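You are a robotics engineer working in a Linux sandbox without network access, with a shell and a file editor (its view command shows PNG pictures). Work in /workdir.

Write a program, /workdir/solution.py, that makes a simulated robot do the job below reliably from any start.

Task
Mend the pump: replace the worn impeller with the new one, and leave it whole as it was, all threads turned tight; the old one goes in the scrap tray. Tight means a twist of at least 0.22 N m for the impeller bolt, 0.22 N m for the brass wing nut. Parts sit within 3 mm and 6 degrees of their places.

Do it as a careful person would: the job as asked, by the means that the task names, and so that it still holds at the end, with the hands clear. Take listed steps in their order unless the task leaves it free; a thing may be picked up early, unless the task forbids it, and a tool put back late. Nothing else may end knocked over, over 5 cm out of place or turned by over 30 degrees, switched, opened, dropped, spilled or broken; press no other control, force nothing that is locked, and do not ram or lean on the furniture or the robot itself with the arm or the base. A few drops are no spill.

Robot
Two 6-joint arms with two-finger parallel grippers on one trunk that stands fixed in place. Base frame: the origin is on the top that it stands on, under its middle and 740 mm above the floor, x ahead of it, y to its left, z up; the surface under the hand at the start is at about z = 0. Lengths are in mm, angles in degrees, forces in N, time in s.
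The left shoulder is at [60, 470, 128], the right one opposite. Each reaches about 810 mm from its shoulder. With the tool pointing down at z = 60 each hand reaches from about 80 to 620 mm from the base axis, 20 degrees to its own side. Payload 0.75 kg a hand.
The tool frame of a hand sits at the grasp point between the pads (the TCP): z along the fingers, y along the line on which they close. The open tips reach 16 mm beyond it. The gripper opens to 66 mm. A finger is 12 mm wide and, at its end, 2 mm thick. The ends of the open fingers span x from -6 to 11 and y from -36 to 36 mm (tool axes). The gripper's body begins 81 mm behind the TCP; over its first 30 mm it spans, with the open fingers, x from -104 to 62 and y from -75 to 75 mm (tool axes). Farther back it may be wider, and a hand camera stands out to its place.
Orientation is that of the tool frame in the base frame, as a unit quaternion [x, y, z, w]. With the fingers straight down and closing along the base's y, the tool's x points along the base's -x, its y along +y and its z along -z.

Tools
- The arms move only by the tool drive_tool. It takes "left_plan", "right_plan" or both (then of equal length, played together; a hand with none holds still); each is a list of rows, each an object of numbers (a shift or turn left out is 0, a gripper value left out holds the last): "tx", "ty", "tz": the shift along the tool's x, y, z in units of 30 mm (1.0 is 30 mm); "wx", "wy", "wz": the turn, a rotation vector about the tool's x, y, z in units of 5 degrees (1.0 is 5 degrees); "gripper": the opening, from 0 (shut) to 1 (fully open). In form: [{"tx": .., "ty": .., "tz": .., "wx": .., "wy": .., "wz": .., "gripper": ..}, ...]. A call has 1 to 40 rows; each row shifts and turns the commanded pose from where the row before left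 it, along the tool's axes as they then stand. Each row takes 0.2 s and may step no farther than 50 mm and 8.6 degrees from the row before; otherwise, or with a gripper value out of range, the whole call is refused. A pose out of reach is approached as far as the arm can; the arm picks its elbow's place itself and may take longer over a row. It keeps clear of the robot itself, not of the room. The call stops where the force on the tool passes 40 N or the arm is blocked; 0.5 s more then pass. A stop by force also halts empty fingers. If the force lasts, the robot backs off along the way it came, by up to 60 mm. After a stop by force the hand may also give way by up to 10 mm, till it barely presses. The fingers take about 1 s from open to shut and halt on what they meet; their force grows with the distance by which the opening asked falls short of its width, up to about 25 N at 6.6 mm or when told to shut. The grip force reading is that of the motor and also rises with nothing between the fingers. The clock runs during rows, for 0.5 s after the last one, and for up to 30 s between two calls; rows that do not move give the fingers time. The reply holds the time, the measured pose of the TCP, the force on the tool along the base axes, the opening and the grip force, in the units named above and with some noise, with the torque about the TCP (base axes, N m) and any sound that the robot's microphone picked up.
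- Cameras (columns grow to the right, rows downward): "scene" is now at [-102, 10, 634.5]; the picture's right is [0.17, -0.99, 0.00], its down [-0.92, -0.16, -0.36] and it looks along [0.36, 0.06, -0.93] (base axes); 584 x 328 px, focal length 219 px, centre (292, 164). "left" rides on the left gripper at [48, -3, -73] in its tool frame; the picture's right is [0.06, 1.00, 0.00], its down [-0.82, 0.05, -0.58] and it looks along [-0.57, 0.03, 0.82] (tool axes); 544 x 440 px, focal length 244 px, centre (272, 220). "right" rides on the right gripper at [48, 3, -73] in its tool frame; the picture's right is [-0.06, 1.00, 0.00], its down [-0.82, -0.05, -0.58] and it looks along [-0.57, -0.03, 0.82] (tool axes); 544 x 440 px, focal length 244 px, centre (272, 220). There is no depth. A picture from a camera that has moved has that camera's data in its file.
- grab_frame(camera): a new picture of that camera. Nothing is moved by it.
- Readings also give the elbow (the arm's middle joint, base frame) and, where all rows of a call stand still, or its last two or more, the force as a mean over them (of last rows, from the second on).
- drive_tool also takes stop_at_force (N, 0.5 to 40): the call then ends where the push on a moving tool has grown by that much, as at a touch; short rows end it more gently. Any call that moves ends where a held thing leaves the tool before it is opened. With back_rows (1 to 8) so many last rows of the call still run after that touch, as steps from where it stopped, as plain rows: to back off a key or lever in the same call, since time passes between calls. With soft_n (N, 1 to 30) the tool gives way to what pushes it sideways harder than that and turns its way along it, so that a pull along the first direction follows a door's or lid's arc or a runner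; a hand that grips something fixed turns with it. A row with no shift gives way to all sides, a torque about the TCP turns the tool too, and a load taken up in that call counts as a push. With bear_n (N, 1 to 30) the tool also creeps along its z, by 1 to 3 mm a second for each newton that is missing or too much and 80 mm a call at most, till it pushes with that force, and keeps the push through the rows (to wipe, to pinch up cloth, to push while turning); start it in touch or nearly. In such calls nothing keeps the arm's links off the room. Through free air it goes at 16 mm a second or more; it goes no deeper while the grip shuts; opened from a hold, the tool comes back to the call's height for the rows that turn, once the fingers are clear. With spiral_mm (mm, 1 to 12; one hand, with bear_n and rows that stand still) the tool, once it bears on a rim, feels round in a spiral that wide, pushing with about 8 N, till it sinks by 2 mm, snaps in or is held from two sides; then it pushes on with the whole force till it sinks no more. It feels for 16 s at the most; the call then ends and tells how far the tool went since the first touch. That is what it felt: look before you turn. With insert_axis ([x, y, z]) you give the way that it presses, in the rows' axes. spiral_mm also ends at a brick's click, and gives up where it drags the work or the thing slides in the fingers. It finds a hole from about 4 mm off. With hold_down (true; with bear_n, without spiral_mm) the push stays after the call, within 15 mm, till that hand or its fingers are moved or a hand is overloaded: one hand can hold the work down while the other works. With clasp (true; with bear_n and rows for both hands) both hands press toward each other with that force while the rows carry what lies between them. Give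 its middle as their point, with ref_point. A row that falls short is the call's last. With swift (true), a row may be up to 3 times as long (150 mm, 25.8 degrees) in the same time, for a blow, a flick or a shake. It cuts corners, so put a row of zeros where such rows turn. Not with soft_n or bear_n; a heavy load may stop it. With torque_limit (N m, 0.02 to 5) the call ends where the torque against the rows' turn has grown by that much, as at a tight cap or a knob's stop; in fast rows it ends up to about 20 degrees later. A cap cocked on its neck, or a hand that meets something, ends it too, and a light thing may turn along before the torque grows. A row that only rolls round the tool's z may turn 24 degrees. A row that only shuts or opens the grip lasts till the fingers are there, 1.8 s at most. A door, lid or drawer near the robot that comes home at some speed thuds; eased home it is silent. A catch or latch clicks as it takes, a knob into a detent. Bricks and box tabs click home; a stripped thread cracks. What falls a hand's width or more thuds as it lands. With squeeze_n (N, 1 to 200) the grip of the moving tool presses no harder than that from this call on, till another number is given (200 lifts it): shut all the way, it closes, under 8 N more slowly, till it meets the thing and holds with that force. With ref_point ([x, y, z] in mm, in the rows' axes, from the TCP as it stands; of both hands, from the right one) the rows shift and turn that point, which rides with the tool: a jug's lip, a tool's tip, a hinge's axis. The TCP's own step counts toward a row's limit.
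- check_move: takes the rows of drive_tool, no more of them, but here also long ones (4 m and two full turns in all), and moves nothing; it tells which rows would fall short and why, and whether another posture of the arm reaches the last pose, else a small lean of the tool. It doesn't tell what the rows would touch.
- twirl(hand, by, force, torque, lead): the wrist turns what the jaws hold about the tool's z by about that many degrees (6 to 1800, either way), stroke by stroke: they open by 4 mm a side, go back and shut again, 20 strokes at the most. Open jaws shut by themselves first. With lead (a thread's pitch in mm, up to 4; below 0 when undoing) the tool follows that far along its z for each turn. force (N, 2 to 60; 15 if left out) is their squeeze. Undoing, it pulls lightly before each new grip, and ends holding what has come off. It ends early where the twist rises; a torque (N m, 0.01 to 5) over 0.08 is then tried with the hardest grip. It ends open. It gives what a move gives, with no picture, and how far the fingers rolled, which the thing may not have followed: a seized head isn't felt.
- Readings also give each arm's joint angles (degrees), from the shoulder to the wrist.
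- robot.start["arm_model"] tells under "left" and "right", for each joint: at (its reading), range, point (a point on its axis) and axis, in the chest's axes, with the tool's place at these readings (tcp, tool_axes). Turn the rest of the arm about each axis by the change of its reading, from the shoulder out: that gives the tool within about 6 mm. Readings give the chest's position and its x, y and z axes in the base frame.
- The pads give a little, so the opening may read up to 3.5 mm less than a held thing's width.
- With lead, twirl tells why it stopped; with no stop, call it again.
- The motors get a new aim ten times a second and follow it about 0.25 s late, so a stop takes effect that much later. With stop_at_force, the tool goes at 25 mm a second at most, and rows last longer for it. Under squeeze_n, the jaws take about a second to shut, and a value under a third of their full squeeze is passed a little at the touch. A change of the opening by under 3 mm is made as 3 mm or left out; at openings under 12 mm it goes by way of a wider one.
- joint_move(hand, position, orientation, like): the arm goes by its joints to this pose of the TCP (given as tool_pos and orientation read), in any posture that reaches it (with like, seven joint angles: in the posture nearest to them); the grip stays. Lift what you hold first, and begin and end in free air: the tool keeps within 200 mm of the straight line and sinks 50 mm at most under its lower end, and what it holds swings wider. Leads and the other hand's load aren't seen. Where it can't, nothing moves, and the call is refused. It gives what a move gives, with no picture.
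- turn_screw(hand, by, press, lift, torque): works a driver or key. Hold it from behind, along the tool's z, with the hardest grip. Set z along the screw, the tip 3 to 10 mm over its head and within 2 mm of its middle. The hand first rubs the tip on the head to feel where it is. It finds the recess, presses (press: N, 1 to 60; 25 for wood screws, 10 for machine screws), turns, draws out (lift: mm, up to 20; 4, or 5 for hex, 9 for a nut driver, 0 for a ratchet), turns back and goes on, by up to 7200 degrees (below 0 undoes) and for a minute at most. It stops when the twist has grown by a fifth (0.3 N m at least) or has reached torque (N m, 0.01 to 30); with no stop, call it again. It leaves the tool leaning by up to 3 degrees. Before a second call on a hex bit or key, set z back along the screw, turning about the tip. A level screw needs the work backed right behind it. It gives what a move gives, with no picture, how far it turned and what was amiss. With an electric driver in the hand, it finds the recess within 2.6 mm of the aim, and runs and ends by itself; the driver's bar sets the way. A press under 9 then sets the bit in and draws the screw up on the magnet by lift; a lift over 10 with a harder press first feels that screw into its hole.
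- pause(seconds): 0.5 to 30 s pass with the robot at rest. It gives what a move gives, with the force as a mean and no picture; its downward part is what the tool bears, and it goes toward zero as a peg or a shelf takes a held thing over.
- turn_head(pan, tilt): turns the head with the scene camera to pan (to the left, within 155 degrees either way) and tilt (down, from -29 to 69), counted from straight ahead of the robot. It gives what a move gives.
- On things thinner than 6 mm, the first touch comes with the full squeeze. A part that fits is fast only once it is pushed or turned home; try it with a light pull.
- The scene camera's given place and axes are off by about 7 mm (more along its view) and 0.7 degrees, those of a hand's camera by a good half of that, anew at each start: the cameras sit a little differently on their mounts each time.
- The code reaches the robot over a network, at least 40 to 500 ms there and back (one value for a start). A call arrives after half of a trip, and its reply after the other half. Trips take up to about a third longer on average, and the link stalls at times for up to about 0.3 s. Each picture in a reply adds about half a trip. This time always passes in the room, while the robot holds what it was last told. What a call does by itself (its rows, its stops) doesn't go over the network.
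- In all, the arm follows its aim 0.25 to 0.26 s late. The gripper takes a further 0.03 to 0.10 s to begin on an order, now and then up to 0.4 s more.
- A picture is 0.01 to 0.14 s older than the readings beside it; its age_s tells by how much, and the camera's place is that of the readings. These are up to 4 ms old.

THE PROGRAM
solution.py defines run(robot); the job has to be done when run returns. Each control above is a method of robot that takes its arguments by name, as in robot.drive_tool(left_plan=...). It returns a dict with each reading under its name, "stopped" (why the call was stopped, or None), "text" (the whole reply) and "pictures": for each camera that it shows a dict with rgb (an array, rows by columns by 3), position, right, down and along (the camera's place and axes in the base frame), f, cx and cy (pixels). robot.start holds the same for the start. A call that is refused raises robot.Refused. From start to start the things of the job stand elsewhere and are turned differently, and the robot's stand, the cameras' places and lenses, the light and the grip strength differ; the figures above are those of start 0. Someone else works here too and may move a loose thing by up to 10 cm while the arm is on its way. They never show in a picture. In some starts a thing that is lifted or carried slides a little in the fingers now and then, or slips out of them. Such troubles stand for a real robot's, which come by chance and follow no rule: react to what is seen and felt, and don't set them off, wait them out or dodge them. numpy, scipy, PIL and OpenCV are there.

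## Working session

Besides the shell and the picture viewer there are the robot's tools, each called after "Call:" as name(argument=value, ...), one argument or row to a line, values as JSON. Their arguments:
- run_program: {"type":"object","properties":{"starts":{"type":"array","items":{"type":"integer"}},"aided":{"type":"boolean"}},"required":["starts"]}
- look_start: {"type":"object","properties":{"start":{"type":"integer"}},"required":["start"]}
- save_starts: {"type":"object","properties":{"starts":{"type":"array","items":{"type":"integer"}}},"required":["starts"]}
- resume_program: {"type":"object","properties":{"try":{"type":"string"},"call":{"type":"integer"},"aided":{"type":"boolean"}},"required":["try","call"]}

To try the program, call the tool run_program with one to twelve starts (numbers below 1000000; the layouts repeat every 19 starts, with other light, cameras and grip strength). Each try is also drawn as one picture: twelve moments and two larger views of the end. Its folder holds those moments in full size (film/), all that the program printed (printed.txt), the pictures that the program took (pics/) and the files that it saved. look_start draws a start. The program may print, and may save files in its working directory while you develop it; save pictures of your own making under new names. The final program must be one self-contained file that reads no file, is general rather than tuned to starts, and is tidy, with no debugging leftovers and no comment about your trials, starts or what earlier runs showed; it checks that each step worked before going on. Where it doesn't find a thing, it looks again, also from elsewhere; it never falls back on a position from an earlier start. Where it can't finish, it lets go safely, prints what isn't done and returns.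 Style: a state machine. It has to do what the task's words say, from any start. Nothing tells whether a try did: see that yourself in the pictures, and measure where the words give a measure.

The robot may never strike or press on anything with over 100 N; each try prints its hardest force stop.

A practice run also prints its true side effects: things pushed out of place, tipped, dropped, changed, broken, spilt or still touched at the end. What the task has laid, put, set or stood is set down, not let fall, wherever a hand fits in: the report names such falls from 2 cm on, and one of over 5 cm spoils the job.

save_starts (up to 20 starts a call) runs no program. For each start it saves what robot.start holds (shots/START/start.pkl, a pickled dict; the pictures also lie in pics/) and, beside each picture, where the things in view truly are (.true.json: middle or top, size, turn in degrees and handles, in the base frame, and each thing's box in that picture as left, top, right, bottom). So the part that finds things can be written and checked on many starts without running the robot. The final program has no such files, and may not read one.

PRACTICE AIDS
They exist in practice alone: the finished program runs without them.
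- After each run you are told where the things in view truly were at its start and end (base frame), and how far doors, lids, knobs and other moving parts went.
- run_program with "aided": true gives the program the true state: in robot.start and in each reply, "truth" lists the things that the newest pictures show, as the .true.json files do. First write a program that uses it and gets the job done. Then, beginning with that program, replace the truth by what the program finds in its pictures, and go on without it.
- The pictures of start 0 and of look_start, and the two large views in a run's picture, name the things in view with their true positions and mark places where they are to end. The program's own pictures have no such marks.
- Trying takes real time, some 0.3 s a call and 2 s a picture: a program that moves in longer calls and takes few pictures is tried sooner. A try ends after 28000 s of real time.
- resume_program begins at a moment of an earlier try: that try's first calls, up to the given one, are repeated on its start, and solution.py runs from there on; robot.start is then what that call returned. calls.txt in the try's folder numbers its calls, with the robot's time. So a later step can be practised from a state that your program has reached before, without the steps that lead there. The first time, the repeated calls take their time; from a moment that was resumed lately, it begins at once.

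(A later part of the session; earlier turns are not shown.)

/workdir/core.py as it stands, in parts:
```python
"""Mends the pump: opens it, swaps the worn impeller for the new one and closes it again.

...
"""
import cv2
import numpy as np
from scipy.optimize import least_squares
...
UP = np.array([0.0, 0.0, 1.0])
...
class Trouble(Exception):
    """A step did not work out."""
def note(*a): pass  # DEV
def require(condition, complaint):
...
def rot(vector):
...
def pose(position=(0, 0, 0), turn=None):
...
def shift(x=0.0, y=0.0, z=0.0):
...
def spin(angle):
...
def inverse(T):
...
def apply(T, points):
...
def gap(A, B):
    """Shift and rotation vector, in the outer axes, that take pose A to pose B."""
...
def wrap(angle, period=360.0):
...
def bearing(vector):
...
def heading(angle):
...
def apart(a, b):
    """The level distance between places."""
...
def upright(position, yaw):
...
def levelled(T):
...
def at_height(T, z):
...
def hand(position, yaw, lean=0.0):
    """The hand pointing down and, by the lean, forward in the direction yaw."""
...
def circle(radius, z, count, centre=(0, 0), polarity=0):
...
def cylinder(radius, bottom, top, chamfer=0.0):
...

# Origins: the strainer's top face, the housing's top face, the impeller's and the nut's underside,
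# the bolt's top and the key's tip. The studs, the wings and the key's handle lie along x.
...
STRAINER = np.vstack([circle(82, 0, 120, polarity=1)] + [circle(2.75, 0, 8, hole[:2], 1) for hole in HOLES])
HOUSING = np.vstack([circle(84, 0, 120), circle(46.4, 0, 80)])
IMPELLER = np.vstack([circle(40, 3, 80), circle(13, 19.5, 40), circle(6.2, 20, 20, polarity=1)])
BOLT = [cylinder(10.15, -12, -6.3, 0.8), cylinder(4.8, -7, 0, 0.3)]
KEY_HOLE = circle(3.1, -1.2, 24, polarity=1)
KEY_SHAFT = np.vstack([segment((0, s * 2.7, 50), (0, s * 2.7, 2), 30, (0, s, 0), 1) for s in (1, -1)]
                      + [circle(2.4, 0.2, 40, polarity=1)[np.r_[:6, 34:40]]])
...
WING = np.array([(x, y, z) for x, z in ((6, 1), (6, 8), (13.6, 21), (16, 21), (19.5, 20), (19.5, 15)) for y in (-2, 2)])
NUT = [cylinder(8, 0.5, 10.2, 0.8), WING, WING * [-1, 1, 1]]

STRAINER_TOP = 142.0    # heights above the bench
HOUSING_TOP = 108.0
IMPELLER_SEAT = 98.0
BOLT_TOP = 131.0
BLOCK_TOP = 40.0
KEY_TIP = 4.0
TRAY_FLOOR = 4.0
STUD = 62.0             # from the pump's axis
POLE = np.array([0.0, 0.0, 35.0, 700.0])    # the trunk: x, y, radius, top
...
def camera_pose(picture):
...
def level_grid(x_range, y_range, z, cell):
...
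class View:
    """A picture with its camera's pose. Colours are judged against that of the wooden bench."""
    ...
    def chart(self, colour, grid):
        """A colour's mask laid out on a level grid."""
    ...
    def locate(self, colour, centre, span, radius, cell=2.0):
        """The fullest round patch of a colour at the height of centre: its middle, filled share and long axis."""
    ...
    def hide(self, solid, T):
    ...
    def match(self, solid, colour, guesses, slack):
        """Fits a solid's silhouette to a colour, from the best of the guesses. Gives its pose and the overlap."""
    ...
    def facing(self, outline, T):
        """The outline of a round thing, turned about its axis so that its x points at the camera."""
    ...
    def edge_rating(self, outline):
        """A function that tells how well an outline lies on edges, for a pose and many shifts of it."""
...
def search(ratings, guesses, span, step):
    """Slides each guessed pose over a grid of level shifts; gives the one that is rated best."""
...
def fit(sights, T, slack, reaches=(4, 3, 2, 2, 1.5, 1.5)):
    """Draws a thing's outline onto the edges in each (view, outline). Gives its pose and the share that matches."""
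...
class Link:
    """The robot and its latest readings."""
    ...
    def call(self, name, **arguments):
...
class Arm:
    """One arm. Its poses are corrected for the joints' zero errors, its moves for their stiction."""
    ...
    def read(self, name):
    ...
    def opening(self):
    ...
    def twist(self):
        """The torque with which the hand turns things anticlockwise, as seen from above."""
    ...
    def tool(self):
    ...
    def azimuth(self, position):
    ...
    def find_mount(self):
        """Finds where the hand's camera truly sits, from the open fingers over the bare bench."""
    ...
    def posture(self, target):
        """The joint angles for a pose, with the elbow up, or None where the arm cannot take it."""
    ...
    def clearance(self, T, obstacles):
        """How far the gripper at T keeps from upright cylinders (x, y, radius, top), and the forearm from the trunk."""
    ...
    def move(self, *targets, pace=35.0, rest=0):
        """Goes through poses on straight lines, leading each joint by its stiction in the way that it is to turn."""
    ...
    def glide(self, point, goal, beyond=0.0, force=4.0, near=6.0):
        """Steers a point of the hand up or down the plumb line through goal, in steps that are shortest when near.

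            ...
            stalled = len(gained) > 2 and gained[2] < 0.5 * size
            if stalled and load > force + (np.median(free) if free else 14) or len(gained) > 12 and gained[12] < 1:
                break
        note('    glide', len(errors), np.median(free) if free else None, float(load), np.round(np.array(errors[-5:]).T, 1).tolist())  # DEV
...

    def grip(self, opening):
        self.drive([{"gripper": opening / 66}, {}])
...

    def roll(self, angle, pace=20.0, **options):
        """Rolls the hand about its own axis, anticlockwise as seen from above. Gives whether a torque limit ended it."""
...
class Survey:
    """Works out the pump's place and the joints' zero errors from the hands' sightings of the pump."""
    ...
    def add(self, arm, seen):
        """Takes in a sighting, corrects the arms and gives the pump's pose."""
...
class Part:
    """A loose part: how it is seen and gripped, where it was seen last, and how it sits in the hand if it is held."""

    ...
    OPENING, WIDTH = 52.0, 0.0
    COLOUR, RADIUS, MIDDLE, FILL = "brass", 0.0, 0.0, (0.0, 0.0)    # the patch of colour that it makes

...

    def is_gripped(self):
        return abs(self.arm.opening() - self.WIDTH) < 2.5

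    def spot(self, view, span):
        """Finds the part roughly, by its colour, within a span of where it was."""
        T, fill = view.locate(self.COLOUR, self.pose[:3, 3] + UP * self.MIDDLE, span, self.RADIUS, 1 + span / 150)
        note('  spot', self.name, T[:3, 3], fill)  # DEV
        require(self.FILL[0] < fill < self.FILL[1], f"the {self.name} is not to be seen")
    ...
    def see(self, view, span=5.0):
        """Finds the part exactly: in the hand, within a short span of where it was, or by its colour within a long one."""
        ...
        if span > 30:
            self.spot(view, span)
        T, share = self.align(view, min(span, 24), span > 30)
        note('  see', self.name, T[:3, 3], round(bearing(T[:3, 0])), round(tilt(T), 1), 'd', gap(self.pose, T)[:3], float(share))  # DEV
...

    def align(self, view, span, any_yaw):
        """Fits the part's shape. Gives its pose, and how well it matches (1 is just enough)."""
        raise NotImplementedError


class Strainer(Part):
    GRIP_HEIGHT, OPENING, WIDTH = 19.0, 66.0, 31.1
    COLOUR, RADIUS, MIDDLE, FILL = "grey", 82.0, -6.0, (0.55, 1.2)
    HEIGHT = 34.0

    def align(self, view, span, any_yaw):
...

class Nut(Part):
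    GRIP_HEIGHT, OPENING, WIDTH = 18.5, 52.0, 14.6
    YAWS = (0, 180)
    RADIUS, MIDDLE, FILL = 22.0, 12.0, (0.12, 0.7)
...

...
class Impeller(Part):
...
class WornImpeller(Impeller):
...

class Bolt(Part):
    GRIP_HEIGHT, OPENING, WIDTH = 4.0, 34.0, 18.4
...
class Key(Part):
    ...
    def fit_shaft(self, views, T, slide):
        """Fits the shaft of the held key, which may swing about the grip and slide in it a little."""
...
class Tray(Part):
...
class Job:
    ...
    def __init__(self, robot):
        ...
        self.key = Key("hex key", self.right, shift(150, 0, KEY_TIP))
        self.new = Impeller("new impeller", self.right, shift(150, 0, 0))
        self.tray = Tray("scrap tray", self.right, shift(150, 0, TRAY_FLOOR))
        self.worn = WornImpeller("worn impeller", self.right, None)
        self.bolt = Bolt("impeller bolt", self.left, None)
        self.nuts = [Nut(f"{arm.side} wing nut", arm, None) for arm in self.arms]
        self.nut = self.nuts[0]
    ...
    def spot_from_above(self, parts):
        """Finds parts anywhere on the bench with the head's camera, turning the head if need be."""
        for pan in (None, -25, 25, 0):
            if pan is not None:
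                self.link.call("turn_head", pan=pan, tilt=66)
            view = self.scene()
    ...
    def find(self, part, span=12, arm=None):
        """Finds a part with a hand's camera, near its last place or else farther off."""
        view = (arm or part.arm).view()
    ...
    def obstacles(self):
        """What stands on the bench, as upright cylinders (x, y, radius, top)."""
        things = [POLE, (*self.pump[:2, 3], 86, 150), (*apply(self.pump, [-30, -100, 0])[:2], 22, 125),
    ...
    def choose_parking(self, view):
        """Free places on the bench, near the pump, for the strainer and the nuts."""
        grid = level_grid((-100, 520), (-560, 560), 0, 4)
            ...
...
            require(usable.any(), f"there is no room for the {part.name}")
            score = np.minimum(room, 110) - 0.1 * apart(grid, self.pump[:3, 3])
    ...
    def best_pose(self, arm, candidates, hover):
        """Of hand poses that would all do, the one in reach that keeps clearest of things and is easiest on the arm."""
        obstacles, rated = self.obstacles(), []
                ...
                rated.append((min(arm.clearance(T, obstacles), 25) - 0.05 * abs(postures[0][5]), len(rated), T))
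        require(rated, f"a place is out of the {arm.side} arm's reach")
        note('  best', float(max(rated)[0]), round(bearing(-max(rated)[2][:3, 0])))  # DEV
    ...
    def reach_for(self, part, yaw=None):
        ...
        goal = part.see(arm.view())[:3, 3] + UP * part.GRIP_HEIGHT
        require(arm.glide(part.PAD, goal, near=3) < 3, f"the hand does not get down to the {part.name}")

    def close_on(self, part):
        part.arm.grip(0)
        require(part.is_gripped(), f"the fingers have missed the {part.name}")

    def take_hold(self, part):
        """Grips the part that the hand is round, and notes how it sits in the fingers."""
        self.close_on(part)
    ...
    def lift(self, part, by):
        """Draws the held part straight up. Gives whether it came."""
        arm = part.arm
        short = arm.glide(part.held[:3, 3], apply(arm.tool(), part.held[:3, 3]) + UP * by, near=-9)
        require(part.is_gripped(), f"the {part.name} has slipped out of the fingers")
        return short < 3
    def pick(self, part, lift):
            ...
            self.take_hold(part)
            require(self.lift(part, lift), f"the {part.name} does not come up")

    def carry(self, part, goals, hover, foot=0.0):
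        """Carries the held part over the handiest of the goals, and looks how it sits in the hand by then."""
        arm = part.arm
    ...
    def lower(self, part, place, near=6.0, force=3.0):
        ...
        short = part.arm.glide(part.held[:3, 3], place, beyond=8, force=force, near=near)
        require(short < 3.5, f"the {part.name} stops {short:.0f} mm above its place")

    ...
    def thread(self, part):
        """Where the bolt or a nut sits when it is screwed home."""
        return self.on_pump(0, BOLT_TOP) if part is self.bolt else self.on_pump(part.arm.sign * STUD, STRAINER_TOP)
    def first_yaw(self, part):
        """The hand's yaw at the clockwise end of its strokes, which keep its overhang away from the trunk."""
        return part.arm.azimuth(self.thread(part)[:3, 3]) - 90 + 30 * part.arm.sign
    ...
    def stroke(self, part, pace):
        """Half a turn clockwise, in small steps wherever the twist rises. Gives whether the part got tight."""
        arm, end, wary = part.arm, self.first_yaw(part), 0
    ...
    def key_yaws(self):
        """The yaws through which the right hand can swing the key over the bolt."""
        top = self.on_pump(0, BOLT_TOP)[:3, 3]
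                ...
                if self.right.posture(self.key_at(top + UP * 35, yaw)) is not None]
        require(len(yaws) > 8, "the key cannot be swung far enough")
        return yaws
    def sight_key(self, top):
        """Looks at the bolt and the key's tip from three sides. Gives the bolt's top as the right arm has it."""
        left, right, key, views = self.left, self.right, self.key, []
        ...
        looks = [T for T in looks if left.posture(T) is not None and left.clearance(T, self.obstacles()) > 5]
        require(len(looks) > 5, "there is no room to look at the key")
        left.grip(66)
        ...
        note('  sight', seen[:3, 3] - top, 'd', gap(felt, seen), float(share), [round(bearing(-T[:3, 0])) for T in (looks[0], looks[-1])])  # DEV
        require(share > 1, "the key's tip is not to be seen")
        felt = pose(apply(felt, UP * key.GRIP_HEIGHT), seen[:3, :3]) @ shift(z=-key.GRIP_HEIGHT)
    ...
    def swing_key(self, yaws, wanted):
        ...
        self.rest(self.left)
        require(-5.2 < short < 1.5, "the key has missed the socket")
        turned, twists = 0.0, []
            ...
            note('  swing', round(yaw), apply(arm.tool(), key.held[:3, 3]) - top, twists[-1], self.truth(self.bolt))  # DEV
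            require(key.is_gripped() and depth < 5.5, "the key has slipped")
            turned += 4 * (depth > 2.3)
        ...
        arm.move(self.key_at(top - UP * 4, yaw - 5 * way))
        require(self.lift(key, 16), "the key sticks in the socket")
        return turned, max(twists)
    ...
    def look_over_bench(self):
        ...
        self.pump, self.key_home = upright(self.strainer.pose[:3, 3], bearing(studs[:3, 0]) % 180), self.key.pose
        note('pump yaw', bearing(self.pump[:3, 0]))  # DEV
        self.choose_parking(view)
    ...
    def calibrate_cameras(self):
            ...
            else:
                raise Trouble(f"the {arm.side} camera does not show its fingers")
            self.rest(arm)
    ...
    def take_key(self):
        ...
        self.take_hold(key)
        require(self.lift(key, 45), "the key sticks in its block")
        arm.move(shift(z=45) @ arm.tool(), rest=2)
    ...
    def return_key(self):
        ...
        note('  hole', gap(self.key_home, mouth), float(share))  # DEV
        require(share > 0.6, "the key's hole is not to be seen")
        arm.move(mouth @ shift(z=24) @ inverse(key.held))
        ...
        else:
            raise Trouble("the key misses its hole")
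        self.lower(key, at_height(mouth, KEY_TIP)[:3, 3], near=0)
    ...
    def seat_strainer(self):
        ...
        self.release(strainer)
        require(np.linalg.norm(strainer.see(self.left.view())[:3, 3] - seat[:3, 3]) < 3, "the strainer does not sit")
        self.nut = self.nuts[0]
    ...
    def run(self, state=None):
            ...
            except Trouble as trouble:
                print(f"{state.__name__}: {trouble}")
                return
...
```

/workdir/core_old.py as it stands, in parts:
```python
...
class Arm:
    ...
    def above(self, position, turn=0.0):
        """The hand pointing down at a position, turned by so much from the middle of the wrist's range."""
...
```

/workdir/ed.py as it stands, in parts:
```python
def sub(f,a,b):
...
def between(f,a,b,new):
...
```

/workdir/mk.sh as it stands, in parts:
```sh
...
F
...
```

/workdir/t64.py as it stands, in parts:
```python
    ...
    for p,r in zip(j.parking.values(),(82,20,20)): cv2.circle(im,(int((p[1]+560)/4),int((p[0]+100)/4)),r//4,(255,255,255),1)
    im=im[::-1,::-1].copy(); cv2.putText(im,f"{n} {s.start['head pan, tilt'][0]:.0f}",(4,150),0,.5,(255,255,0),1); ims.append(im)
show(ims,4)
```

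View /workdir/v/a.png

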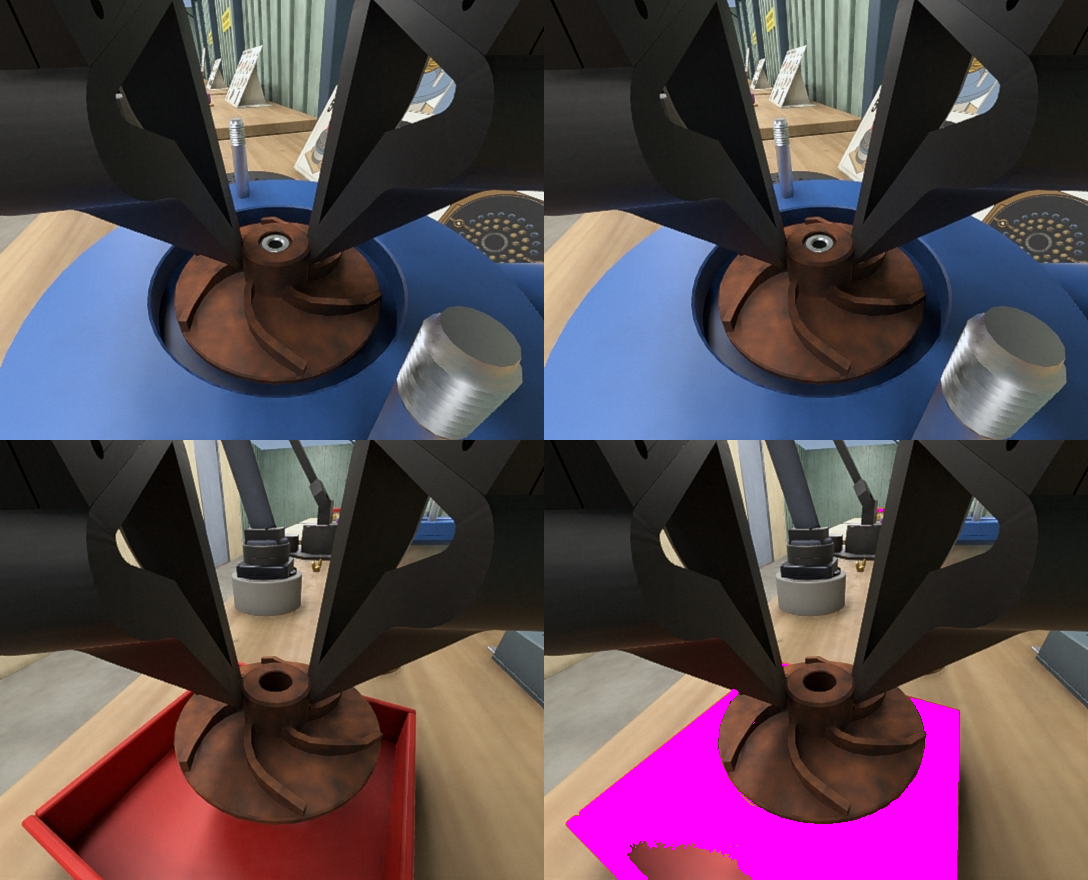

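```bash
cd /workdir && export OMP_NUM_THREADS=1 && cp -r src src_051 && python3 - <<'E'
from ed import *
sub(A,"\nSTRAINER_TOP = 142.0",'''TRAY = [np.array([(x, y, z) for x in (-62.5, 62.5) for y in (-62.5, 62.5) for z in (-4, 26)])]
IMPELLER_BULK = [cylinder(41, 0, 11), cylinder(14, 0, 21)]

STRAINER_TOP = 142.0''')
sub(A,"WING * [-1, 1, 1]]\nTRAY","WING * [-1, 1, 1]]\nTRAY")
sub(A,"HOUSING = np.vstack([circle(84, 0, 120), circle(46.4, 0, 80)])\n","")
sub(A,"STUD = 62.0 ","STUD_TOP = 153.0\nSTUD = 62.0 ")
sub(C,"""            if stalled and load > force + (np.median(free) if free else 14) or len(gained) > 12 and gained[12] < 1:
""","""            bearing_with = load - (np.median(free) if free else 12)
            if bearing_with > (force if stalled else force + 8) or len(gained) > 12 and gained[12] < 1:
""")
sub(C,"    def grip(self",'''    def relax(self):
        """Takes the strain out of the joints, so that the hand stays put when it lets go."""
        self.move(self.tool())

    def grip(self''')
# parts
sub(D,"    COLOUR, RADIUS, MIDDLE, FILL = \"brass\", 0.0","    CRUISE = 215.0          # the height at which the hand clears everything with it\n    COLOUR, RADIUS, MIDDLE, FILL = \"brass\", 0.0")
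sub(D,"    def is_gripped(self):",'''    def grip_point(self):
        return self.pose[:3, 3] + UP * self.GRIP_HEIGHT

    def is_gripped(self):''')
sub(D,"    HEIGHT = 34.0\n","    HEIGHT, CRUISE = 34.0, 225.0\n")
sub(D,'''class Nut(Part):
    GRIP_HEIGHT, OPENING, WIDTH = 18.5, 52.0, 14.6
''','''class Fastener(Part):
    """A threaded part that the fingers spin by half turns."""

    HALF_TURNS = 13         # from tight to free
    PITCH = 1.0
    LAG = 0.0               # by which it trails the fingers that undo it
    TWIST = 0.0             # the reading, with the wrist's friction in it, at which the fingers are done
    undone = 0              # half turns

    def rise(self):
        return self.PITCH / 2 * np.clip(self.undone, 0, self.HALF_TURNS)

    def count_half_turn(self, way):
        before = self.rise()
        self.undone += way
        self.pose = shift(z=self.rise() - before) @ self.pose


class Nut(Fastener):
    GRIP_HEIGHT, OPENING, WIDTH = 19.5, 52.0, 14.6
''')
sub(D,"PITCH, HALF_TURNS, LAG, TWIST = 1.25, 13, 26.0, 0.65","PITCH, LAG, TWIST = 1.25, 26.0, 0.65")
between(D,"class Bolt(Part)","    def align(self, view, span, any_yaw):\n        steps",'''class Bolt(Fastener):
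    GRIP_HEIGHT, OPENING, WIDTH = 4.8, 34.0, 18.4
    TWIST = 0.16

    def grip_point(self):
        """The fingers take more of the collar as it rises off the impeller's hub."""
        return super().grip_point() - UP * 0.45 * self.rise()

''')
sub(D,"    YAWS = (0, 180)\n    COLOUR, RADIUS, MIDDLE, FILL = \"yellow\"","    YAWS, CRUISE = (0, 180), 280.0\n    COLOUR, RADIUS, MIDDLE, FILL = \"yellow\"")
s=open(D).read(); open(D,'w').write(s+'''
    def align(self, view, span, any_yaw):
        steps = np.linspace(-span, span, 5)
        guesses = [upright(self.pose[:3, 3] + [x, y, 0], yaw) for x in steps for y in steps for yaw in range(0, 90, 10)]
        T, overlap = view.match(TRAY, "red", guesses, [9, 9, 0.02, 0.01, 0.01, 10])
        return T, overlap / 0.7
''')
E
cat > src/e_job.py <<'E'


# ---------------------------------------------------------------- the job


class Job:
    """The state machine. Each state is a method that gives the next state, or raises Trouble and is tried again."""

    KEY_TWIST = 0.62    # the reading, with the wrist's friction in it, at which the bolt is surely tight
    VISITS = 8          # to one state, at the most

    def __init__(self, robot):
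        self.link = Link(robot)
        self.left, self.right = self.arms = [Arm(self.link, side) for side in ("left", "right")]
        self.strainer = Strainer("strainer", self.left, shift(150, 0, STRAINER_TOP))
        self.key = Key("hex key", self.right, shift(150, 0, KEY_TIP))
        self.new = Impeller("new impeller", self.right, shift(150, 0, 0))
        self.tray = Tray("scrap tray", self.right, shift(150, 0, TRAY_FLOOR))
        self.worn = WornImpeller("worn impeller", self.right, None)
        self.bolt = Bolt("impeller bolt", self.left, None)
        self.nuts = [Nut(f"{arm.side} wing nut", arm, None) for arm in self.arms]
        self.parts = [self.strainer, self.key, self.new, self.worn, self.bolt, *self.nuts]
        self.nut = self.nuts[0]
        self.pump = self.key_home = self.wood = self.leaflet = None
        self.scene_error = np.zeros(3)
        self.parking, self.seats = {}, {}
        self.closing = False

    # ---- looking

    def scene(self):
        picture = self.link.picture("scene")
        view = View(picture, pose(-self.scene_error) @ camera_pose(picture), self.wood)
        self.wood = view.wood
        return view

    def spot_from_above(self, *parts):
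        """Finds parts anywhere on the bench with the head's camera, turning the head if need be."""
        for pan in (0, -25, 25):
            if abs(self.link.reading["head pan, tilt"][0] - pan) > 1:
                self.link.call("turn_head", pan=pan, tilt=66)
            view = self.scene()
            try:
                for part in parts:
                    part.spot(view, 360, [150, 0])
                return view
            except Trouble as trouble:
                complaint = trouble
        raise complaint

    def find(self, part, span=12, arm=None):
        """Finds a part with a hand's camera, near its last place or else farther off."""
        view = (arm or part.arm).view()
        try:
            return part.see(view, span)
        except Trouble:
            return part.see(view, 130)

    def on_pump(self, x, z):
        return at_height(self.pump @ shift(x), z)

    def obstacles(self):
        """What stands on the bench, as upright cylinders (x, y, radius, top)."""
        things = [POLE, (*self.pump[:2, 3], 86, HOUSING_TOP), (*apply(self.pump, [-30, -100, 0])[:2], 22, 125),
                  (*self.tray.pose[:2, 3], 80, 30), *self.leaflet]
        things += [(*self.on_pump(x, 0)[:2, 3], 5, STUD_TOP) for x in (-STUD, STUD)]
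        things += [(*arm.shoulder[:2], *size) for arm in self.arms for size in ((110, 20), (65, 180))]
        things += [(*apply(self.key_home, [x, 0, 0])[:2], 14, 122) for x in (-26, 0, 26)]
        return np.array(things, float)

    def choose_parking(self, view):
        """Free places on the bench, near the pump, for the strainer and the nuts."""
        grid = level_grid((-100, 520), (-560, 560), 0, 4)
        paper = cv2.blur(view.chart("paper", grid), (5, 5)) > 0.6
        self.leaflet = [(x, y, 10, 265) for x, y, _ in grid[::5, ::5][paper[::5, ::5]] if x > 0]
        taken = cv2.medianBlur((view.chart("wood", grid) < 0.5).astype(np.uint8), 3)
        taken |= apart(grid, self.pump[:3, 3]) < 115
        room = 4 * cv2.distanceTransform(np.pad(1 - taken, 1), cv2.DIST_L2, 5)[1:-1, 1:-1]
        for part, need in ((self.strainer, 76), (self.nuts[0], 40), (self.nuts[1], 40)):
            reach = apart(grid, part.arm.shoulder)
            usable = (room > need) & (reach > 190) & (reach < 470) & (grid[..., 0] > 15)
            require(usable.any(), f"there is no room for the {part.name}")
            score = np.minimum(room, 110) - 0.1 * apart(grid, self.pump[:3, 3])
            self.parking[part] = grid[usable][np.argmax(score[usable])]
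            distance = apart(grid, self.parking[part])
            room = np.minimum(room, distance - 45) * (distance > 135)
        note('parking', *self.parking.values())  # DEV

    # ---- handling

    def load(self, arm):
        """The part that an arm holds, or None."""
        return next((part for part in self.parts if part.arm is arm and part.held is not None), None)

    def travel(self, arm, target):
        """Goes to a pose over everything on the bench, or straight there if it is just above or below."""
        nearby = apart(arm.tool()[:3, 3], target[:3, 3]) < 25 and np.linalg.norm(gap(arm.tool(), target)[3:]) < 25
        arm.travel(target, 0 if nearby else (self.load(arm) or Part).CRUISE)

    def rest(self, arm):
        lean = (self.load(arm) or Part).LEAN
        self.travel(arm, hand([230 + 3 * lean, arm.sign * 450, 320], 0, lean))

    def best_pose(self, arm, candidates, hover):
        """Of hand poses that would all do, the one in reach that keeps clearest of things and is easiest on the arm."""
        obstacles, rated = self.obstacles(), []
        for T in candidates:
            postures = [arm.posture(shift(z=z) @ T) for z in (0, hover)]
            if all(q is not None for q in postures):
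                rated.append((min(arm.clearance(T, obstacles), 25) - 0.05 * abs(postures[0][5]), len(rated), T))
        require(rated, f"a place is out of the {arm.side} arm's reach")
        note('  best', float(max(rated)[0]), round(bearing(-max(rated)[2][:3, 0])))  # DEV
        return max(rated)[2]

    def reach_for(self, part, yaws=None):
        """Brings the open hand round a part, following it if it has been moved. Yaws are those allowed to the hand."""
        arm = part.arm
        arm.grip(part.OPENING)
        for _ in range(4):
            before = levelled(part.pose)
            turns = part.YAWS if yaws is None else np.array(yaws) - bearing(before[:3, 0])
            grasp = self.best_pose(arm, [before @ part.grasp(turn) for turn in turns], 50)
            self.travel(arm, shift(z=50) @ grasp)
            change = gap(before, levelled(self.find(part)))
            turn = change[5] if yaws is None else 0
            if np.linalg.norm(change[:2]) < 10 and abs(turn) < 10:
                break
        turned = rot(UP * turn) @ grasp[:3, :3]
        arm.move(pose(part.grip_point() + UP * 22 - turned @ part.PAD, turned))
        part.see(arm.view())
        require(arm.glide(part.PAD, part.grip_point(), near=3) < 3, f"the hand does not get down to the {part.name}")

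    def close_on(self, part):
        """Shuts the fingers on a part. On the bolt they may have met the hub below its collar, or the cap above."""
        for _ in range(4 if part is self.bolt else 1):
            excess = part.arm.grip(0) - part.WIDTH
            if part.is_gripped():
                return
            note('  missed', part.arm.opening())  # DEV
            if part is self.bolt:
                part.arm.grip(part.OPENING)
                part.pose = shift(z=1.6 if excess > 0 else -2.5) @ part.pose
                part.arm.glide(part.PAD, part.grip_point(), beyond=0.4)
        raise Trouble(f"the fingers have missed the {part.name}")

    def take_hold(self, part):
        """Grips the part that the hand is round, and notes how it sits in the fingers."""
        self.close_on(part)
        if part is not self.key:
            part.see(part.arm.view())
        part.held = inverse(part.arm.tool()) @ levelled(part.pose)

    def lift(self, part, by):
        """Draws the held part straight up. Gives whether it came."""
        arm = part.arm
        short = arm.glide(part.held[:3, 3], apply(arm.tool(), part.held[:3, 3]) + UP * by, near=-9)
        require(part.is_gripped(), f"the {part.name} has slipped out of the fingers")
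        return short < 3

    def pick(self, part, lift, yaws=None):
        if part.held is None:
            self.reach_for(part, yaws)
            self.take_hold(part)
            self.seats.setdefault(part, levelled(part.pose))
            require(self.lift(part, lift), f"the {part.name} does not come up")

    def carry(self, part, goals, hover):
        """Carries the held part over the handiest of the goals, and looks how it sits in the hand by then."""
        arm = part.arm
        self.travel(arm, shift(z=hover) @ self.best_pose(arm, [goal @ inverse(part.held) for goal in goals], hover))
        require(part.is_gripped(), f"the {part.name} has slipped out of the fingers")
        view = arm.view()
        part.see(view)
        return view

    def lower(self, part, place, near=6.0, force=3.0, within=4.0):
        """Lowers the held part until it rests, which has to be within so much of the place's height."""
        short = part.arm.glide(part.held[:3, 3], place, beyond=9, force=force, near=near)
        require(part.is_gripped(), f"the {part.name} has slipped out of the fingers")
        require(short < within, f"the {part.name} stops {short:.0f} mm above its place")

    def let_go(self, part):
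        arm = part.arm
        if part.held is not None:
            part.pose, part.held = levelled(arm.tool() @ part.held), None
        arm.relax()
        arm.grip(part.OPENING)
        arm.move(shift(z=45) @ arm.tool(), pace=15)

    def park(self, part, goals):
        """Sets a part down on the bench, and looks how it stands."""
        self.pick(part, 16)
        self.carry(part, goals, 28)
        self.lower(part, goals[0][:3, 3], near=9, within=10)
        self.let_go(part)
        self.find(part)
        self.rest(part.arm)

    @staticmethod
    def any_way_round(place):
        return [upright(place, yaw) for yaw in range(0, 360, 15)]

    # ---- turning threads by hand

    def thread(self, part):
        """Where the bolt or a nut sits when it is screwed home."""
        return self.on_pump(0, BOLT_TOP) if part is self.bolt else self.on_pump(part.arm.sign * STUD, STRAINER_TOP)

    def first_yaw(self, part):
        """The hand's yaw at the clockwise end of its strokes, which keep its overhang away from the trunk."""
        return part.arm.azimuth(self.thread(part)[:3, 3]) - 90 + 30 * part.arm.sign

    def stroke_left(self, part):
        """How far the hand has yet to roll to the clockwise end of its stroke."""
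        return wrap(bearing(-part.arm.tool()[:3, 0]) - self.first_yaw(part) - 90) + 90

    def sight_thread(self, part, yaw):
        """Hovers over a thread. Gives the view, and from the part beneath where the bolt or nut sits when it is home."""
        arm, home = part.arm, self.thread(part)
        self.travel(arm, hand(home[:3, 3] + UP * (part.GRIP_HEIGHT + 42), yaw))
        view = arm.view()
        if part is self.bolt:
            beneath = self.new if self.closing else self.worn
            beneath.pose = self.on_pump(0, IMPELLER_SEAT)
            return view, beneath.see(view, 8)[:3, 3] + UP * (BOLT_TOP - IMPELLER_SEAT)
        self.strainer.pose = self.pump
        return view, apply(self.strainer.see(view, 8), [arm.sign * STUD, 0, 0])

    def grip_on_thread(self, part):
        """Grips the bolt or a nut that is on its thread, somewhere within the hand's stroke."""
        part.arm.grip(part.OPENING)
        yaw = self.first_yaw(part)
        view, home = self.sight_thread(part, yaw + 90 * (part is not self.bolt))
        part.pose = pose(home + UP * part.rise())
        if part is not self.bolt:
            yaw += (bearing(part.see(view)[:3, 0]) + 20 - yaw) % 180 - 20
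        self.reach_for(part, [yaw])
        self.close_on(part)

    def regrip(self, part, way):
        """After half a turn, anticlockwise if way is 1: opens the fingers, rolls back and follows the thread."""
        arm = part.arm
        arm.grip(part.OPENING)
        arm.roll(-180 * way)
        part.count_half_turn(way)
        if not -1.8 < arm.tool()[2, 3] - part.grip_point()[2] < 1.0:
            arm.glide(part.PAD, part.grip_point())
        self.close_on(part)

    def unscrew(self, part):
        """Spins a gripped part off its thread by half turns, and draws it off once it is free."""
        arm = part.arm
        arm.roll(180 - self.stroke_left(part))
        while part.undone < part.HALF_TURNS + 8:
            self.regrip(part, 1)
            arm.roll(180)
            note('  undo', part.undone, arm.twist(), arm.opening(), arm.tool()[:3, 3] - part.pose[:3, 3])  # DEV
            if part.undone >= part.HALF_TURNS and (part.undone - part.HALF_TURNS) % 2 == 0:
                part.held = inverse(arm.tool()) @ upright(part.pose[:3, 3], bearing(-arm.tool()[:3, 0]) - part.LAG)
                if self.lift(part, 16):
                    part.undone = 0
                    return
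                part.held = None
                arm.relax()
        raise Trouble(f"the {part.name} does not come off")

    def set_on_thread(self, part):
        """Stands the bolt or a nut on its thread, and leaves the fingers pressing it down lightly."""
        self.pick(part, 16)
        view, home = self.sight_thread(part, self.first_yaw(part) + 180)
        require(part.is_gripped(), f"the {part.name} has slipped out of the fingers")
        part.see(view)
        start = home + UP * part.PITCH / 2 * part.HALF_TURNS
        self.lower(part, start, near=9)
        part.pose, part.held, part.undone = pose(start), None, part.HALF_TURNS

    def stroke(self, part):
        """Half a turn clockwise, in small steps wherever the twist rises. Gives whether the part got tight."""
        arm, wary = part.arm, 0
        for _ in range(70):
            left = self.stroke_left(part)
            if left < 4:
                break
            if wary > 0 or -arm.twist() > 0.13:
                arm.roll(-3)
                wary -= 1
                note('  tight', arm.twist(), arm.opening(), left, self.truth(part))  # DEV
            else:
                wary = 5 * arm.roll(-left, 20 if part.undone > 3 else 8, torque_limit=0.12)
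            if -arm.twist() > part.TWIST:
                return True
        return False

    def screw_down(self, part):
        """Spins a part that is on its thread down until it is tight, and lets go. Gives whether it got tight."""
        if not part.is_gripped():
            self.grip_on_thread(part)
        tight = self.stroke(part)
        if not tight:
            part.arm.relax()
        while not tight and part.undone > -5:
            self.regrip(part, -1)
            tight = self.stroke(part)
            note('  screw', part.undone, part.arm.twist(), part.arm.opening(), part.arm.tool()[:3, 3] - part.pose[:3, 3], self.truth(part))  # DEV
        self.let_go(part)
        return tight

    def truth(self, part): return ''  # DEV

    # ---- the key

    def key_at(self, tip, yaw):
        return upright(tip, yaw) @ inverse(self.key.held)

    def key_yaws(self):
        """The yaws through which the right hand can swing the key over the bolt."""
        top = self.thread(self.bolt)[:3, 3]
        yaws = [yaw for yaw in self.right.azimuth(top) + np.arange(-20, 56, 5)
                if self.right.posture(self.key_at(top + UP * 35, yaw)) is not None]
        require(len(yaws) > 8, "the key cannot be swung far enough")
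        return yaws

    def sight_key(self, top):
        """Looks at the bolt and the key's tip from three sides. Gives the bolt's top as the right arm has it."""
        left, right, key, views = self.left, self.right, self.key, []
        looks = [hand(top - 80 * heading(yaw) + UP * 78, yaw, 45) for yaw in left.azimuth(top) + np.arange(-35, 36, 5)]
        looks = [T for T in looks if left.posture(T) is not None and left.clearance(T, self.obstacles()) > 5]
        require(len(looks) > 5, "there is no room to look at the key")
        left.grip(66)
        for look in (looks[0], looks[len(looks) // 2], looks[-1]):
            left.travel(look, 0 if views else Part.CRUISE)
            view, self.bolt.pose = left.view(), pose(top)
            view.camera = inverse(right.tool()) @ pose(top - self.bolt.see(view, 6)[:3, 3]) @ view.camera
            views.append(view)
        for view in views:
            view.camera = right.tool() @ view.camera
        felt = right.tool() @ key.held
        ratings = [view.edge_rating(view.facing(KEY_SHAFT, felt)) for view in views]
        seen = search(ratings, [shift(z=z) @ felt for z in np.arange(-6, 6.1, 0.5)], 8, 0.5)
        seen, share = key.fit_shaft(views, seen, 3)
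        note('  sight', seen[:3, 3] - top, 'd', gap(felt, seen), float(share), [round(bearing(-T[:3, 0])) for T in (looks[0], looks[-1])])  # DEV
        require(share > 1, "the key's tip is not to be seen")
        key.held = inverse(right.tool()) @ pose(felt[:3, 3], seen[:3, :3])
        return top + felt[:3, 3] - seen[:3, 3]

    def swing_key(self, way, wanted):
        """Sets the key on the bolt and swings it, anticlockwise if way is 1, under a light push: it drops in where it fits.

        Ends early at the wanted twist. Gives how far the key turned in the socket, and the most twist."""
        arm, key, top = self.right, self.key, self.thread(self.bolt)[:3, 3]
        self.carry(key, [at_height(self.key_home, BLOCK_TOP)], 55)
        yaws = self.key_yaws()[::way]
        self.travel(arm, self.key_at(top + UP * 30, yaws[0]))
        arm.glide(key.held[:3, 3], top + UP * 10, near=-3)
        top = self.sight_key(top)
        short = arm.glide(key.held[:3, 3], top, beyond=6, near=9)
        self.rest(self.left)
        require(-5.2 < short < 1.5, "the key has missed the socket")
        turned, twists = 0.0, []
        for yaw in np.arange(yaws[0], yaws[-1], 4 * way) + 4 * way:
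            arm.move(self.key_at(top - UP * 6.5, yaw), rest=2)
            depth = top[2] - apply(arm.tool(), key.held[:3, 3])[2]
            twists.append(way * arm.twist())
            note('  swing', round(yaw), apply(arm.tool(), key.held[:3, 3]) - top, twists[-1], self.truth(self.bolt))  # DEV
            require(key.is_gripped() and depth < 5.5, "the key has slipped")
            turned += 4 * (depth > 2.3)
            if twists[-1] > wanted or way > 0 and turned > 45:
                break
        arm.move(self.key_at(top - UP * 4, yaw - 5 * way))
        require(self.lift(key, 16), "the key sticks in the socket")
        return turned, max(twists)

    # ---- states

    def look_over_bench(self):
        for arm in self.arms:
            arm.grip(66)
            self.rest(arm)
        view = self.spot_from_above(self.strainer, self.key, self.new, self.tray)
        studs = view.locate("brass", self.strainer.pose[:3, 3] + UP * 14, 2, 72)[0]
        self.pump, self.key_home = upright(self.strainer.pose[:3, 3], bearing(studs[:3, 0]) % 180), self.key.pose
        note('pump yaw', bearing(self.pump[:3, 0]))  # DEV
        self.choose_parking(view)
        return self.calibrate_cameras

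    def calibrate_cameras(self):
        for arm, place in ((self.left, self.parking[self.strainer]), (self.right, self.parking[self.nuts[1]])):
            for yaw in arm.azimuth(place) + np.array([0, -30, 30, -60]):
                self.travel(arm, hand(place + UP * 150 - 40 * heading(yaw), yaw))
                if arm.find_mount():
                    break
            else:
                raise Trouble(f"the {arm.side} camera does not show its fingers")
            self.rest(arm)
        return self.survey_pump

    def survey_pump(self):
        survey = Survey(self.arms)
        for arm in self.arms[::-1]:
            for back, rise, yaw, lean in ((90, 90, 90, 15), (50, 60, 30, 10)):
                self.travel(arm, hand(self.pump[:3, 3] + [0, arm.sign * back, rise], -arm.sign * yaw, lean))
                self.strainer.pose = self.pump
                seen = self.find(self.strainer, 30 if back > 50 else 10, arm)
                self.pump = survey.add(arm, seen @ spin(180 * (seen[1, 0] < 0)))
            self.rest(arm)
        self.strainer.pose = self.pump
        self.spot_from_above(self.strainer)
        self.scene_error = self.scene_error + self.strainer.pose[:3, 3] - self.pump[:3, 3]
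        view = self.spot_from_above(self.key, self.new, self.tray)
        self.key.pose = self.key_home = upright(self.key.pose[:3, 3], wrap(bearing(self.key.pose[:3, 0]), 180))
        self.choose_parking(view)
        return self.undo_nut

    def undo_nut(self):
        if self.nut.held is None:
            self.grip_on_thread(self.nut)
            self.unscrew(self.nut)
        return self.park_nut

    def park_nut(self):
        self.park(self.nut, self.any_way_round(self.parking[self.nut]))
        if self.nut is self.nuts[0]:
            self.nut = self.nuts[1]
            return self.undo_nut
        self.strainer.pose = self.pump
        return self.lift_strainer

    def lift_strainer(self):
        self.pick(self.strainer, 25, [-90])
        return self.park_strainer

    def park_strainer(self):
        strainer = self.strainer
        self.park(strainer, [upright(self.parking[strainer] + UP * strainer.HEIGHT, bearing(self.pump[:3, 0]))])
        return self.take_key

    def take_key(self):
        key, arm = self.key, self.right
        if key.held is None:
            self.reach_for(key)
            self.key_home = key.pose = key.pose @ spin(180 * (key.pose[:3, 0] @ arm.tool()[:3, 0] > 0))
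            self.take_hold(key)
        require(self.lift(key, 45), "the key sticks in its block")
        return self.tighten_bolt if self.closing else self.loosen_bolt

    def loosen_bolt(self):
        return self.return_key if self.swing_key(1, 0.9)[0] > 35 else self.loosen_bolt

    def tighten_bolt(self):
        return self.return_key if self.swing_key(-1, self.KEY_TWIST)[1] > self.KEY_TWIST else self.tighten_bolt

    def return_key(self):
        key, arm = self.key, self.right
        if key.held is not None:
            mouth = at_height(self.key_home, BLOCK_TOP)
            self.carry(key, [mouth], 55)
            arm.move(mouth @ shift(-18, 8, 32) @ inverse(key.held), rest=2)
            view = arm.view()
            mouth = search([view.edge_rating(KEY_HOLE)], [mouth], 12, 0.5)
            mouth, share = fit([(view, KEY_HOLE)], mouth, [5, 5, 0.3, 0.1, 0.1, 0.1])
            note('  hole', gap(self.key_home, mouth), float(share))  # DEV
            require(share > 0.6, "the key's hole is not to be seen")
            arm.move(mouth @ shift(z=24) @ inverse(key.held))
            for miss in (0, 3.5, -3.5, 7, -7):
                if arm.glide(key.held[:3, 3], apply(mouth, [miss, 0, 0]), beyond=11) < -7:
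                    break
                self.lift(key, 14)
            else:
                raise Trouble("the key misses its hole")
            self.lower(key, apply(at_height(mouth, KEY_TIP), [miss, 0, 0]), near=3, within=7)
            self.let_go(key)
        key.pose = self.key_home
        self.find(key)
        self.rest(arm)
        return self.seat_strainer if self.closing else self.undo_bolt

    def undo_bolt(self):
        bolt, arm = self.bolt, self.left
        if bolt.held is None:
            self.grip_on_thread(bolt)
            arm.roll(45)
            if arm.twist() > 0.17:
                self.let_go(bolt)
                self.rest(arm)
                return self.take_key
            self.unscrew(bolt)
        self.rest(arm)
        self.worn.pose = self.on_pump(0, IMPELLER_SEAT)
        return self.lift_worn_impeller

    def impeller_yaws(self):
        """The yaws at which the right hand reaches the shaft."""
        return self.right.azimuth(self.pump[:3, 3]) + np.array([0, -8, -16])

    def lift_worn_impeller(self):
        self.spot_from_above(self.tray)
        self.pick(self.worn, 30, self.impeller_yaws())
        self.seats.setdefault(self.right, self.right.tool())
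        return self.scrap_worn_impeller

    def scrap_worn_impeller(self):
        worn, tray, arm = self.worn, self.tray, self.right
        self.pick(worn, 30)
        view = self.carry(worn, self.any_way_round(tray.pose[:3, 3]), 60)
        view.hide(IMPELLER_BULK, worn.pose)
        try:
            place = tray.see(view, 20)[:3, 3]
        except Trouble:
            self.rest(arm)
            self.spot_from_above(tray)
            raise
        arm.move(pose(place + UP * 45 - worn.pose[:3, 3]) @ arm.tool())
        self.lower(worn, place, near=4, within=10)
        self.let_go(worn)
        require(apart(self.find(worn)[:3, 3], place) < 18, "the worn impeller is not in the tray")
        self.rest(arm)
        return self.seat_new_impeller

    def seat_new_impeller(self):
        new, arm, seat = self.new, self.right, self.seats[self.worn][:3, 3]
        if new.held is None:
            self.spot_from_above(new)
            self.pick(new, 15)
        yaw = bearing(self.seats[arm][:3, 0]) - bearing(arm.tool()[:3, 0]) + bearing((arm.tool() @ new.held)[:3, 0])
        self.carry(new, [upright(seat, yaw)], 45)
        self.lower(new, seat, near=22, force=5)
        self.let_go(new)
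        return self.check_new_impeller

    def check_new_impeller(self):
        seat = self.seats[self.worn]
        self.travel(self.right, pose(seat[:3, 3] + UP * 72, self.seats[self.right][:3, :3]))
        seated = np.linalg.norm(gap(seat, self.find(self.new))[:3]) < 4
        self.rest(self.right)
        self.closing = seated
        return self.start_bolt if seated else self.seat_new_impeller

    def start_bolt(self):
        self.set_on_thread(self.bolt)
        return self.screw_bolt

    def screw_bolt(self):
        self.screw_down(self.bolt)
        self.rest(self.left)
        return self.take_key

    def seat_strainer(self):
        strainer, seat = self.strainer, self.seats[self.strainer]
        self.pick(strainer, 10)
        self.carry(strainer, [seat, seat @ spin(180)], 35)
        self.lower(strainer, seat[:3, 3], near=18, force=5)
        self.let_go(strainer)
        require(np.linalg.norm(gap(seat, self.find(strainer))[:3]) < 4, "the strainer does not sit")
        self.nut = self.nuts[0]
        return self.start_nut

    def start_nut(self):
        self.set_on_thread(self.nut)
        return self.tighten_nut

    def tighten_nut(self):
        require(self.screw_down(self.nut), f"the {self.nut.name} does not get tight")
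        self.rest(self.nut.arm)
        if self.nut is self.nuts[0]:
            self.nut = self.nuts[1]
            return self.start_nut
        return None

    # ---- running

    def back_off(self):
        """After a trouble: brings the hands clear, with what they still hold."""
        for arm in self.arms:
            part = self.load(arm)
            if part is not None and not (part.is_gripped() and (arm.tool()[2, 3] > 290 or self.lift(part, 40))):
                part.held = part = None
            if part is None and arm.tool()[2, 3] < 290:
                arm.relax()
                arm.grip(min(arm.opening() + 18, 66))
                arm.move(shift(z=40) @ arm.tool(), pace=15)
            self.rest(arm)

    def run(self, state=None):
        state, visits, troubled = state or self.look_over_bench, Counter(), False
        while state is not None:
            self.checkpoint(state)  # DEV
            visits[state.__name__, self.nut] += 1
            if visits[state.__name__, self.nut] > self.VISITS:
                return
            try:
                if troubled:
                    self.back_off()
                state, troubled = state(), False
            except Trouble as trouble:
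                print(f"{state.__name__}: {trouble}")
                note('TROUBLE', trouble)  # DEV
                troubled = True

    def checkpoint(self, state): pass  # DEV


def run(robot):
    Job(robot).run()
E
python3 - <<'E'
from ed import *
sub(A,"import cv2\n","from collections import Counter\n\nimport cv2\n")
sub(D,'''    def spot(self, view, span):
        """Finds the part roughly, by its colour, within a span of where it was."""
        T, fill = view.locate(self.COLOUR, self.pose[:3, 3] + UP * self.MIDDLE, span, self.RADIUS, 1 + span / 150)
''','''    def spot(self, view, span, centre):
        """Finds the part roughly, by its colour, at the height where it was and within a span of a centre."""
        centre = np.r_[centre[:2], self.pose[2, 3] + self.MIDDLE]
        T, fill = view.locate(self.COLOUR, centre, span, self.RADIUS, 1 + span / 150)
''')
sub(D,"self.spot(view, span)\n","self.spot(view, span, self.pose[:3, 3])\n")
sub(E,"VISITS = 8 ","VISITS = 3 ")
E
./mk.sh ""; cat > t70.py <<'E'
from off import *
l,r=arms(14)
for lean in (0,22,30): print(lean, r.posture(hand([230+3*lean,-450,320],0,lean)))
v=mkview(raw('045')[599]); t=Tray('t',r,shift(74.5,-278,4)); v.hide(IMPELLER_BULK,shift(73.6,-278,48.4))
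import time; t0=time.time(); print(t.align(v,20,False)[0][:3,3],t.align(v,20,False)[1],time.time()-t0)
E
python3 t70.py; grep -n "head pan" start0/*.txt 2>/dev/null | head -2; python3 -c "
import pickle; s=pickle.load(open('/workdir/runs/051_start1/'+sorted(__import__('os').listdir('/workdir/runs/051_start1'))[2],'rb')) if 0 else None
import glob,core; j,n=pickle.load(open(sorted(glob.glob('/workdir/runs/051_start1/cp*'))[2],'rb')); print(j.link.reading['head pan, tilt'])"
```

```text
0 [  6.7 -32.2 101.5   0.  110.8   6.7]
22 [  7.1 -34.7 105.9  -2.7  87.    6.7]
30 [  7.1 -35.6 108.8  -3.7  77.    7. ]
[  66.2 -281.9    3.9] 1.3082138 1.0747363567352295
[0.1, 66.1]
```

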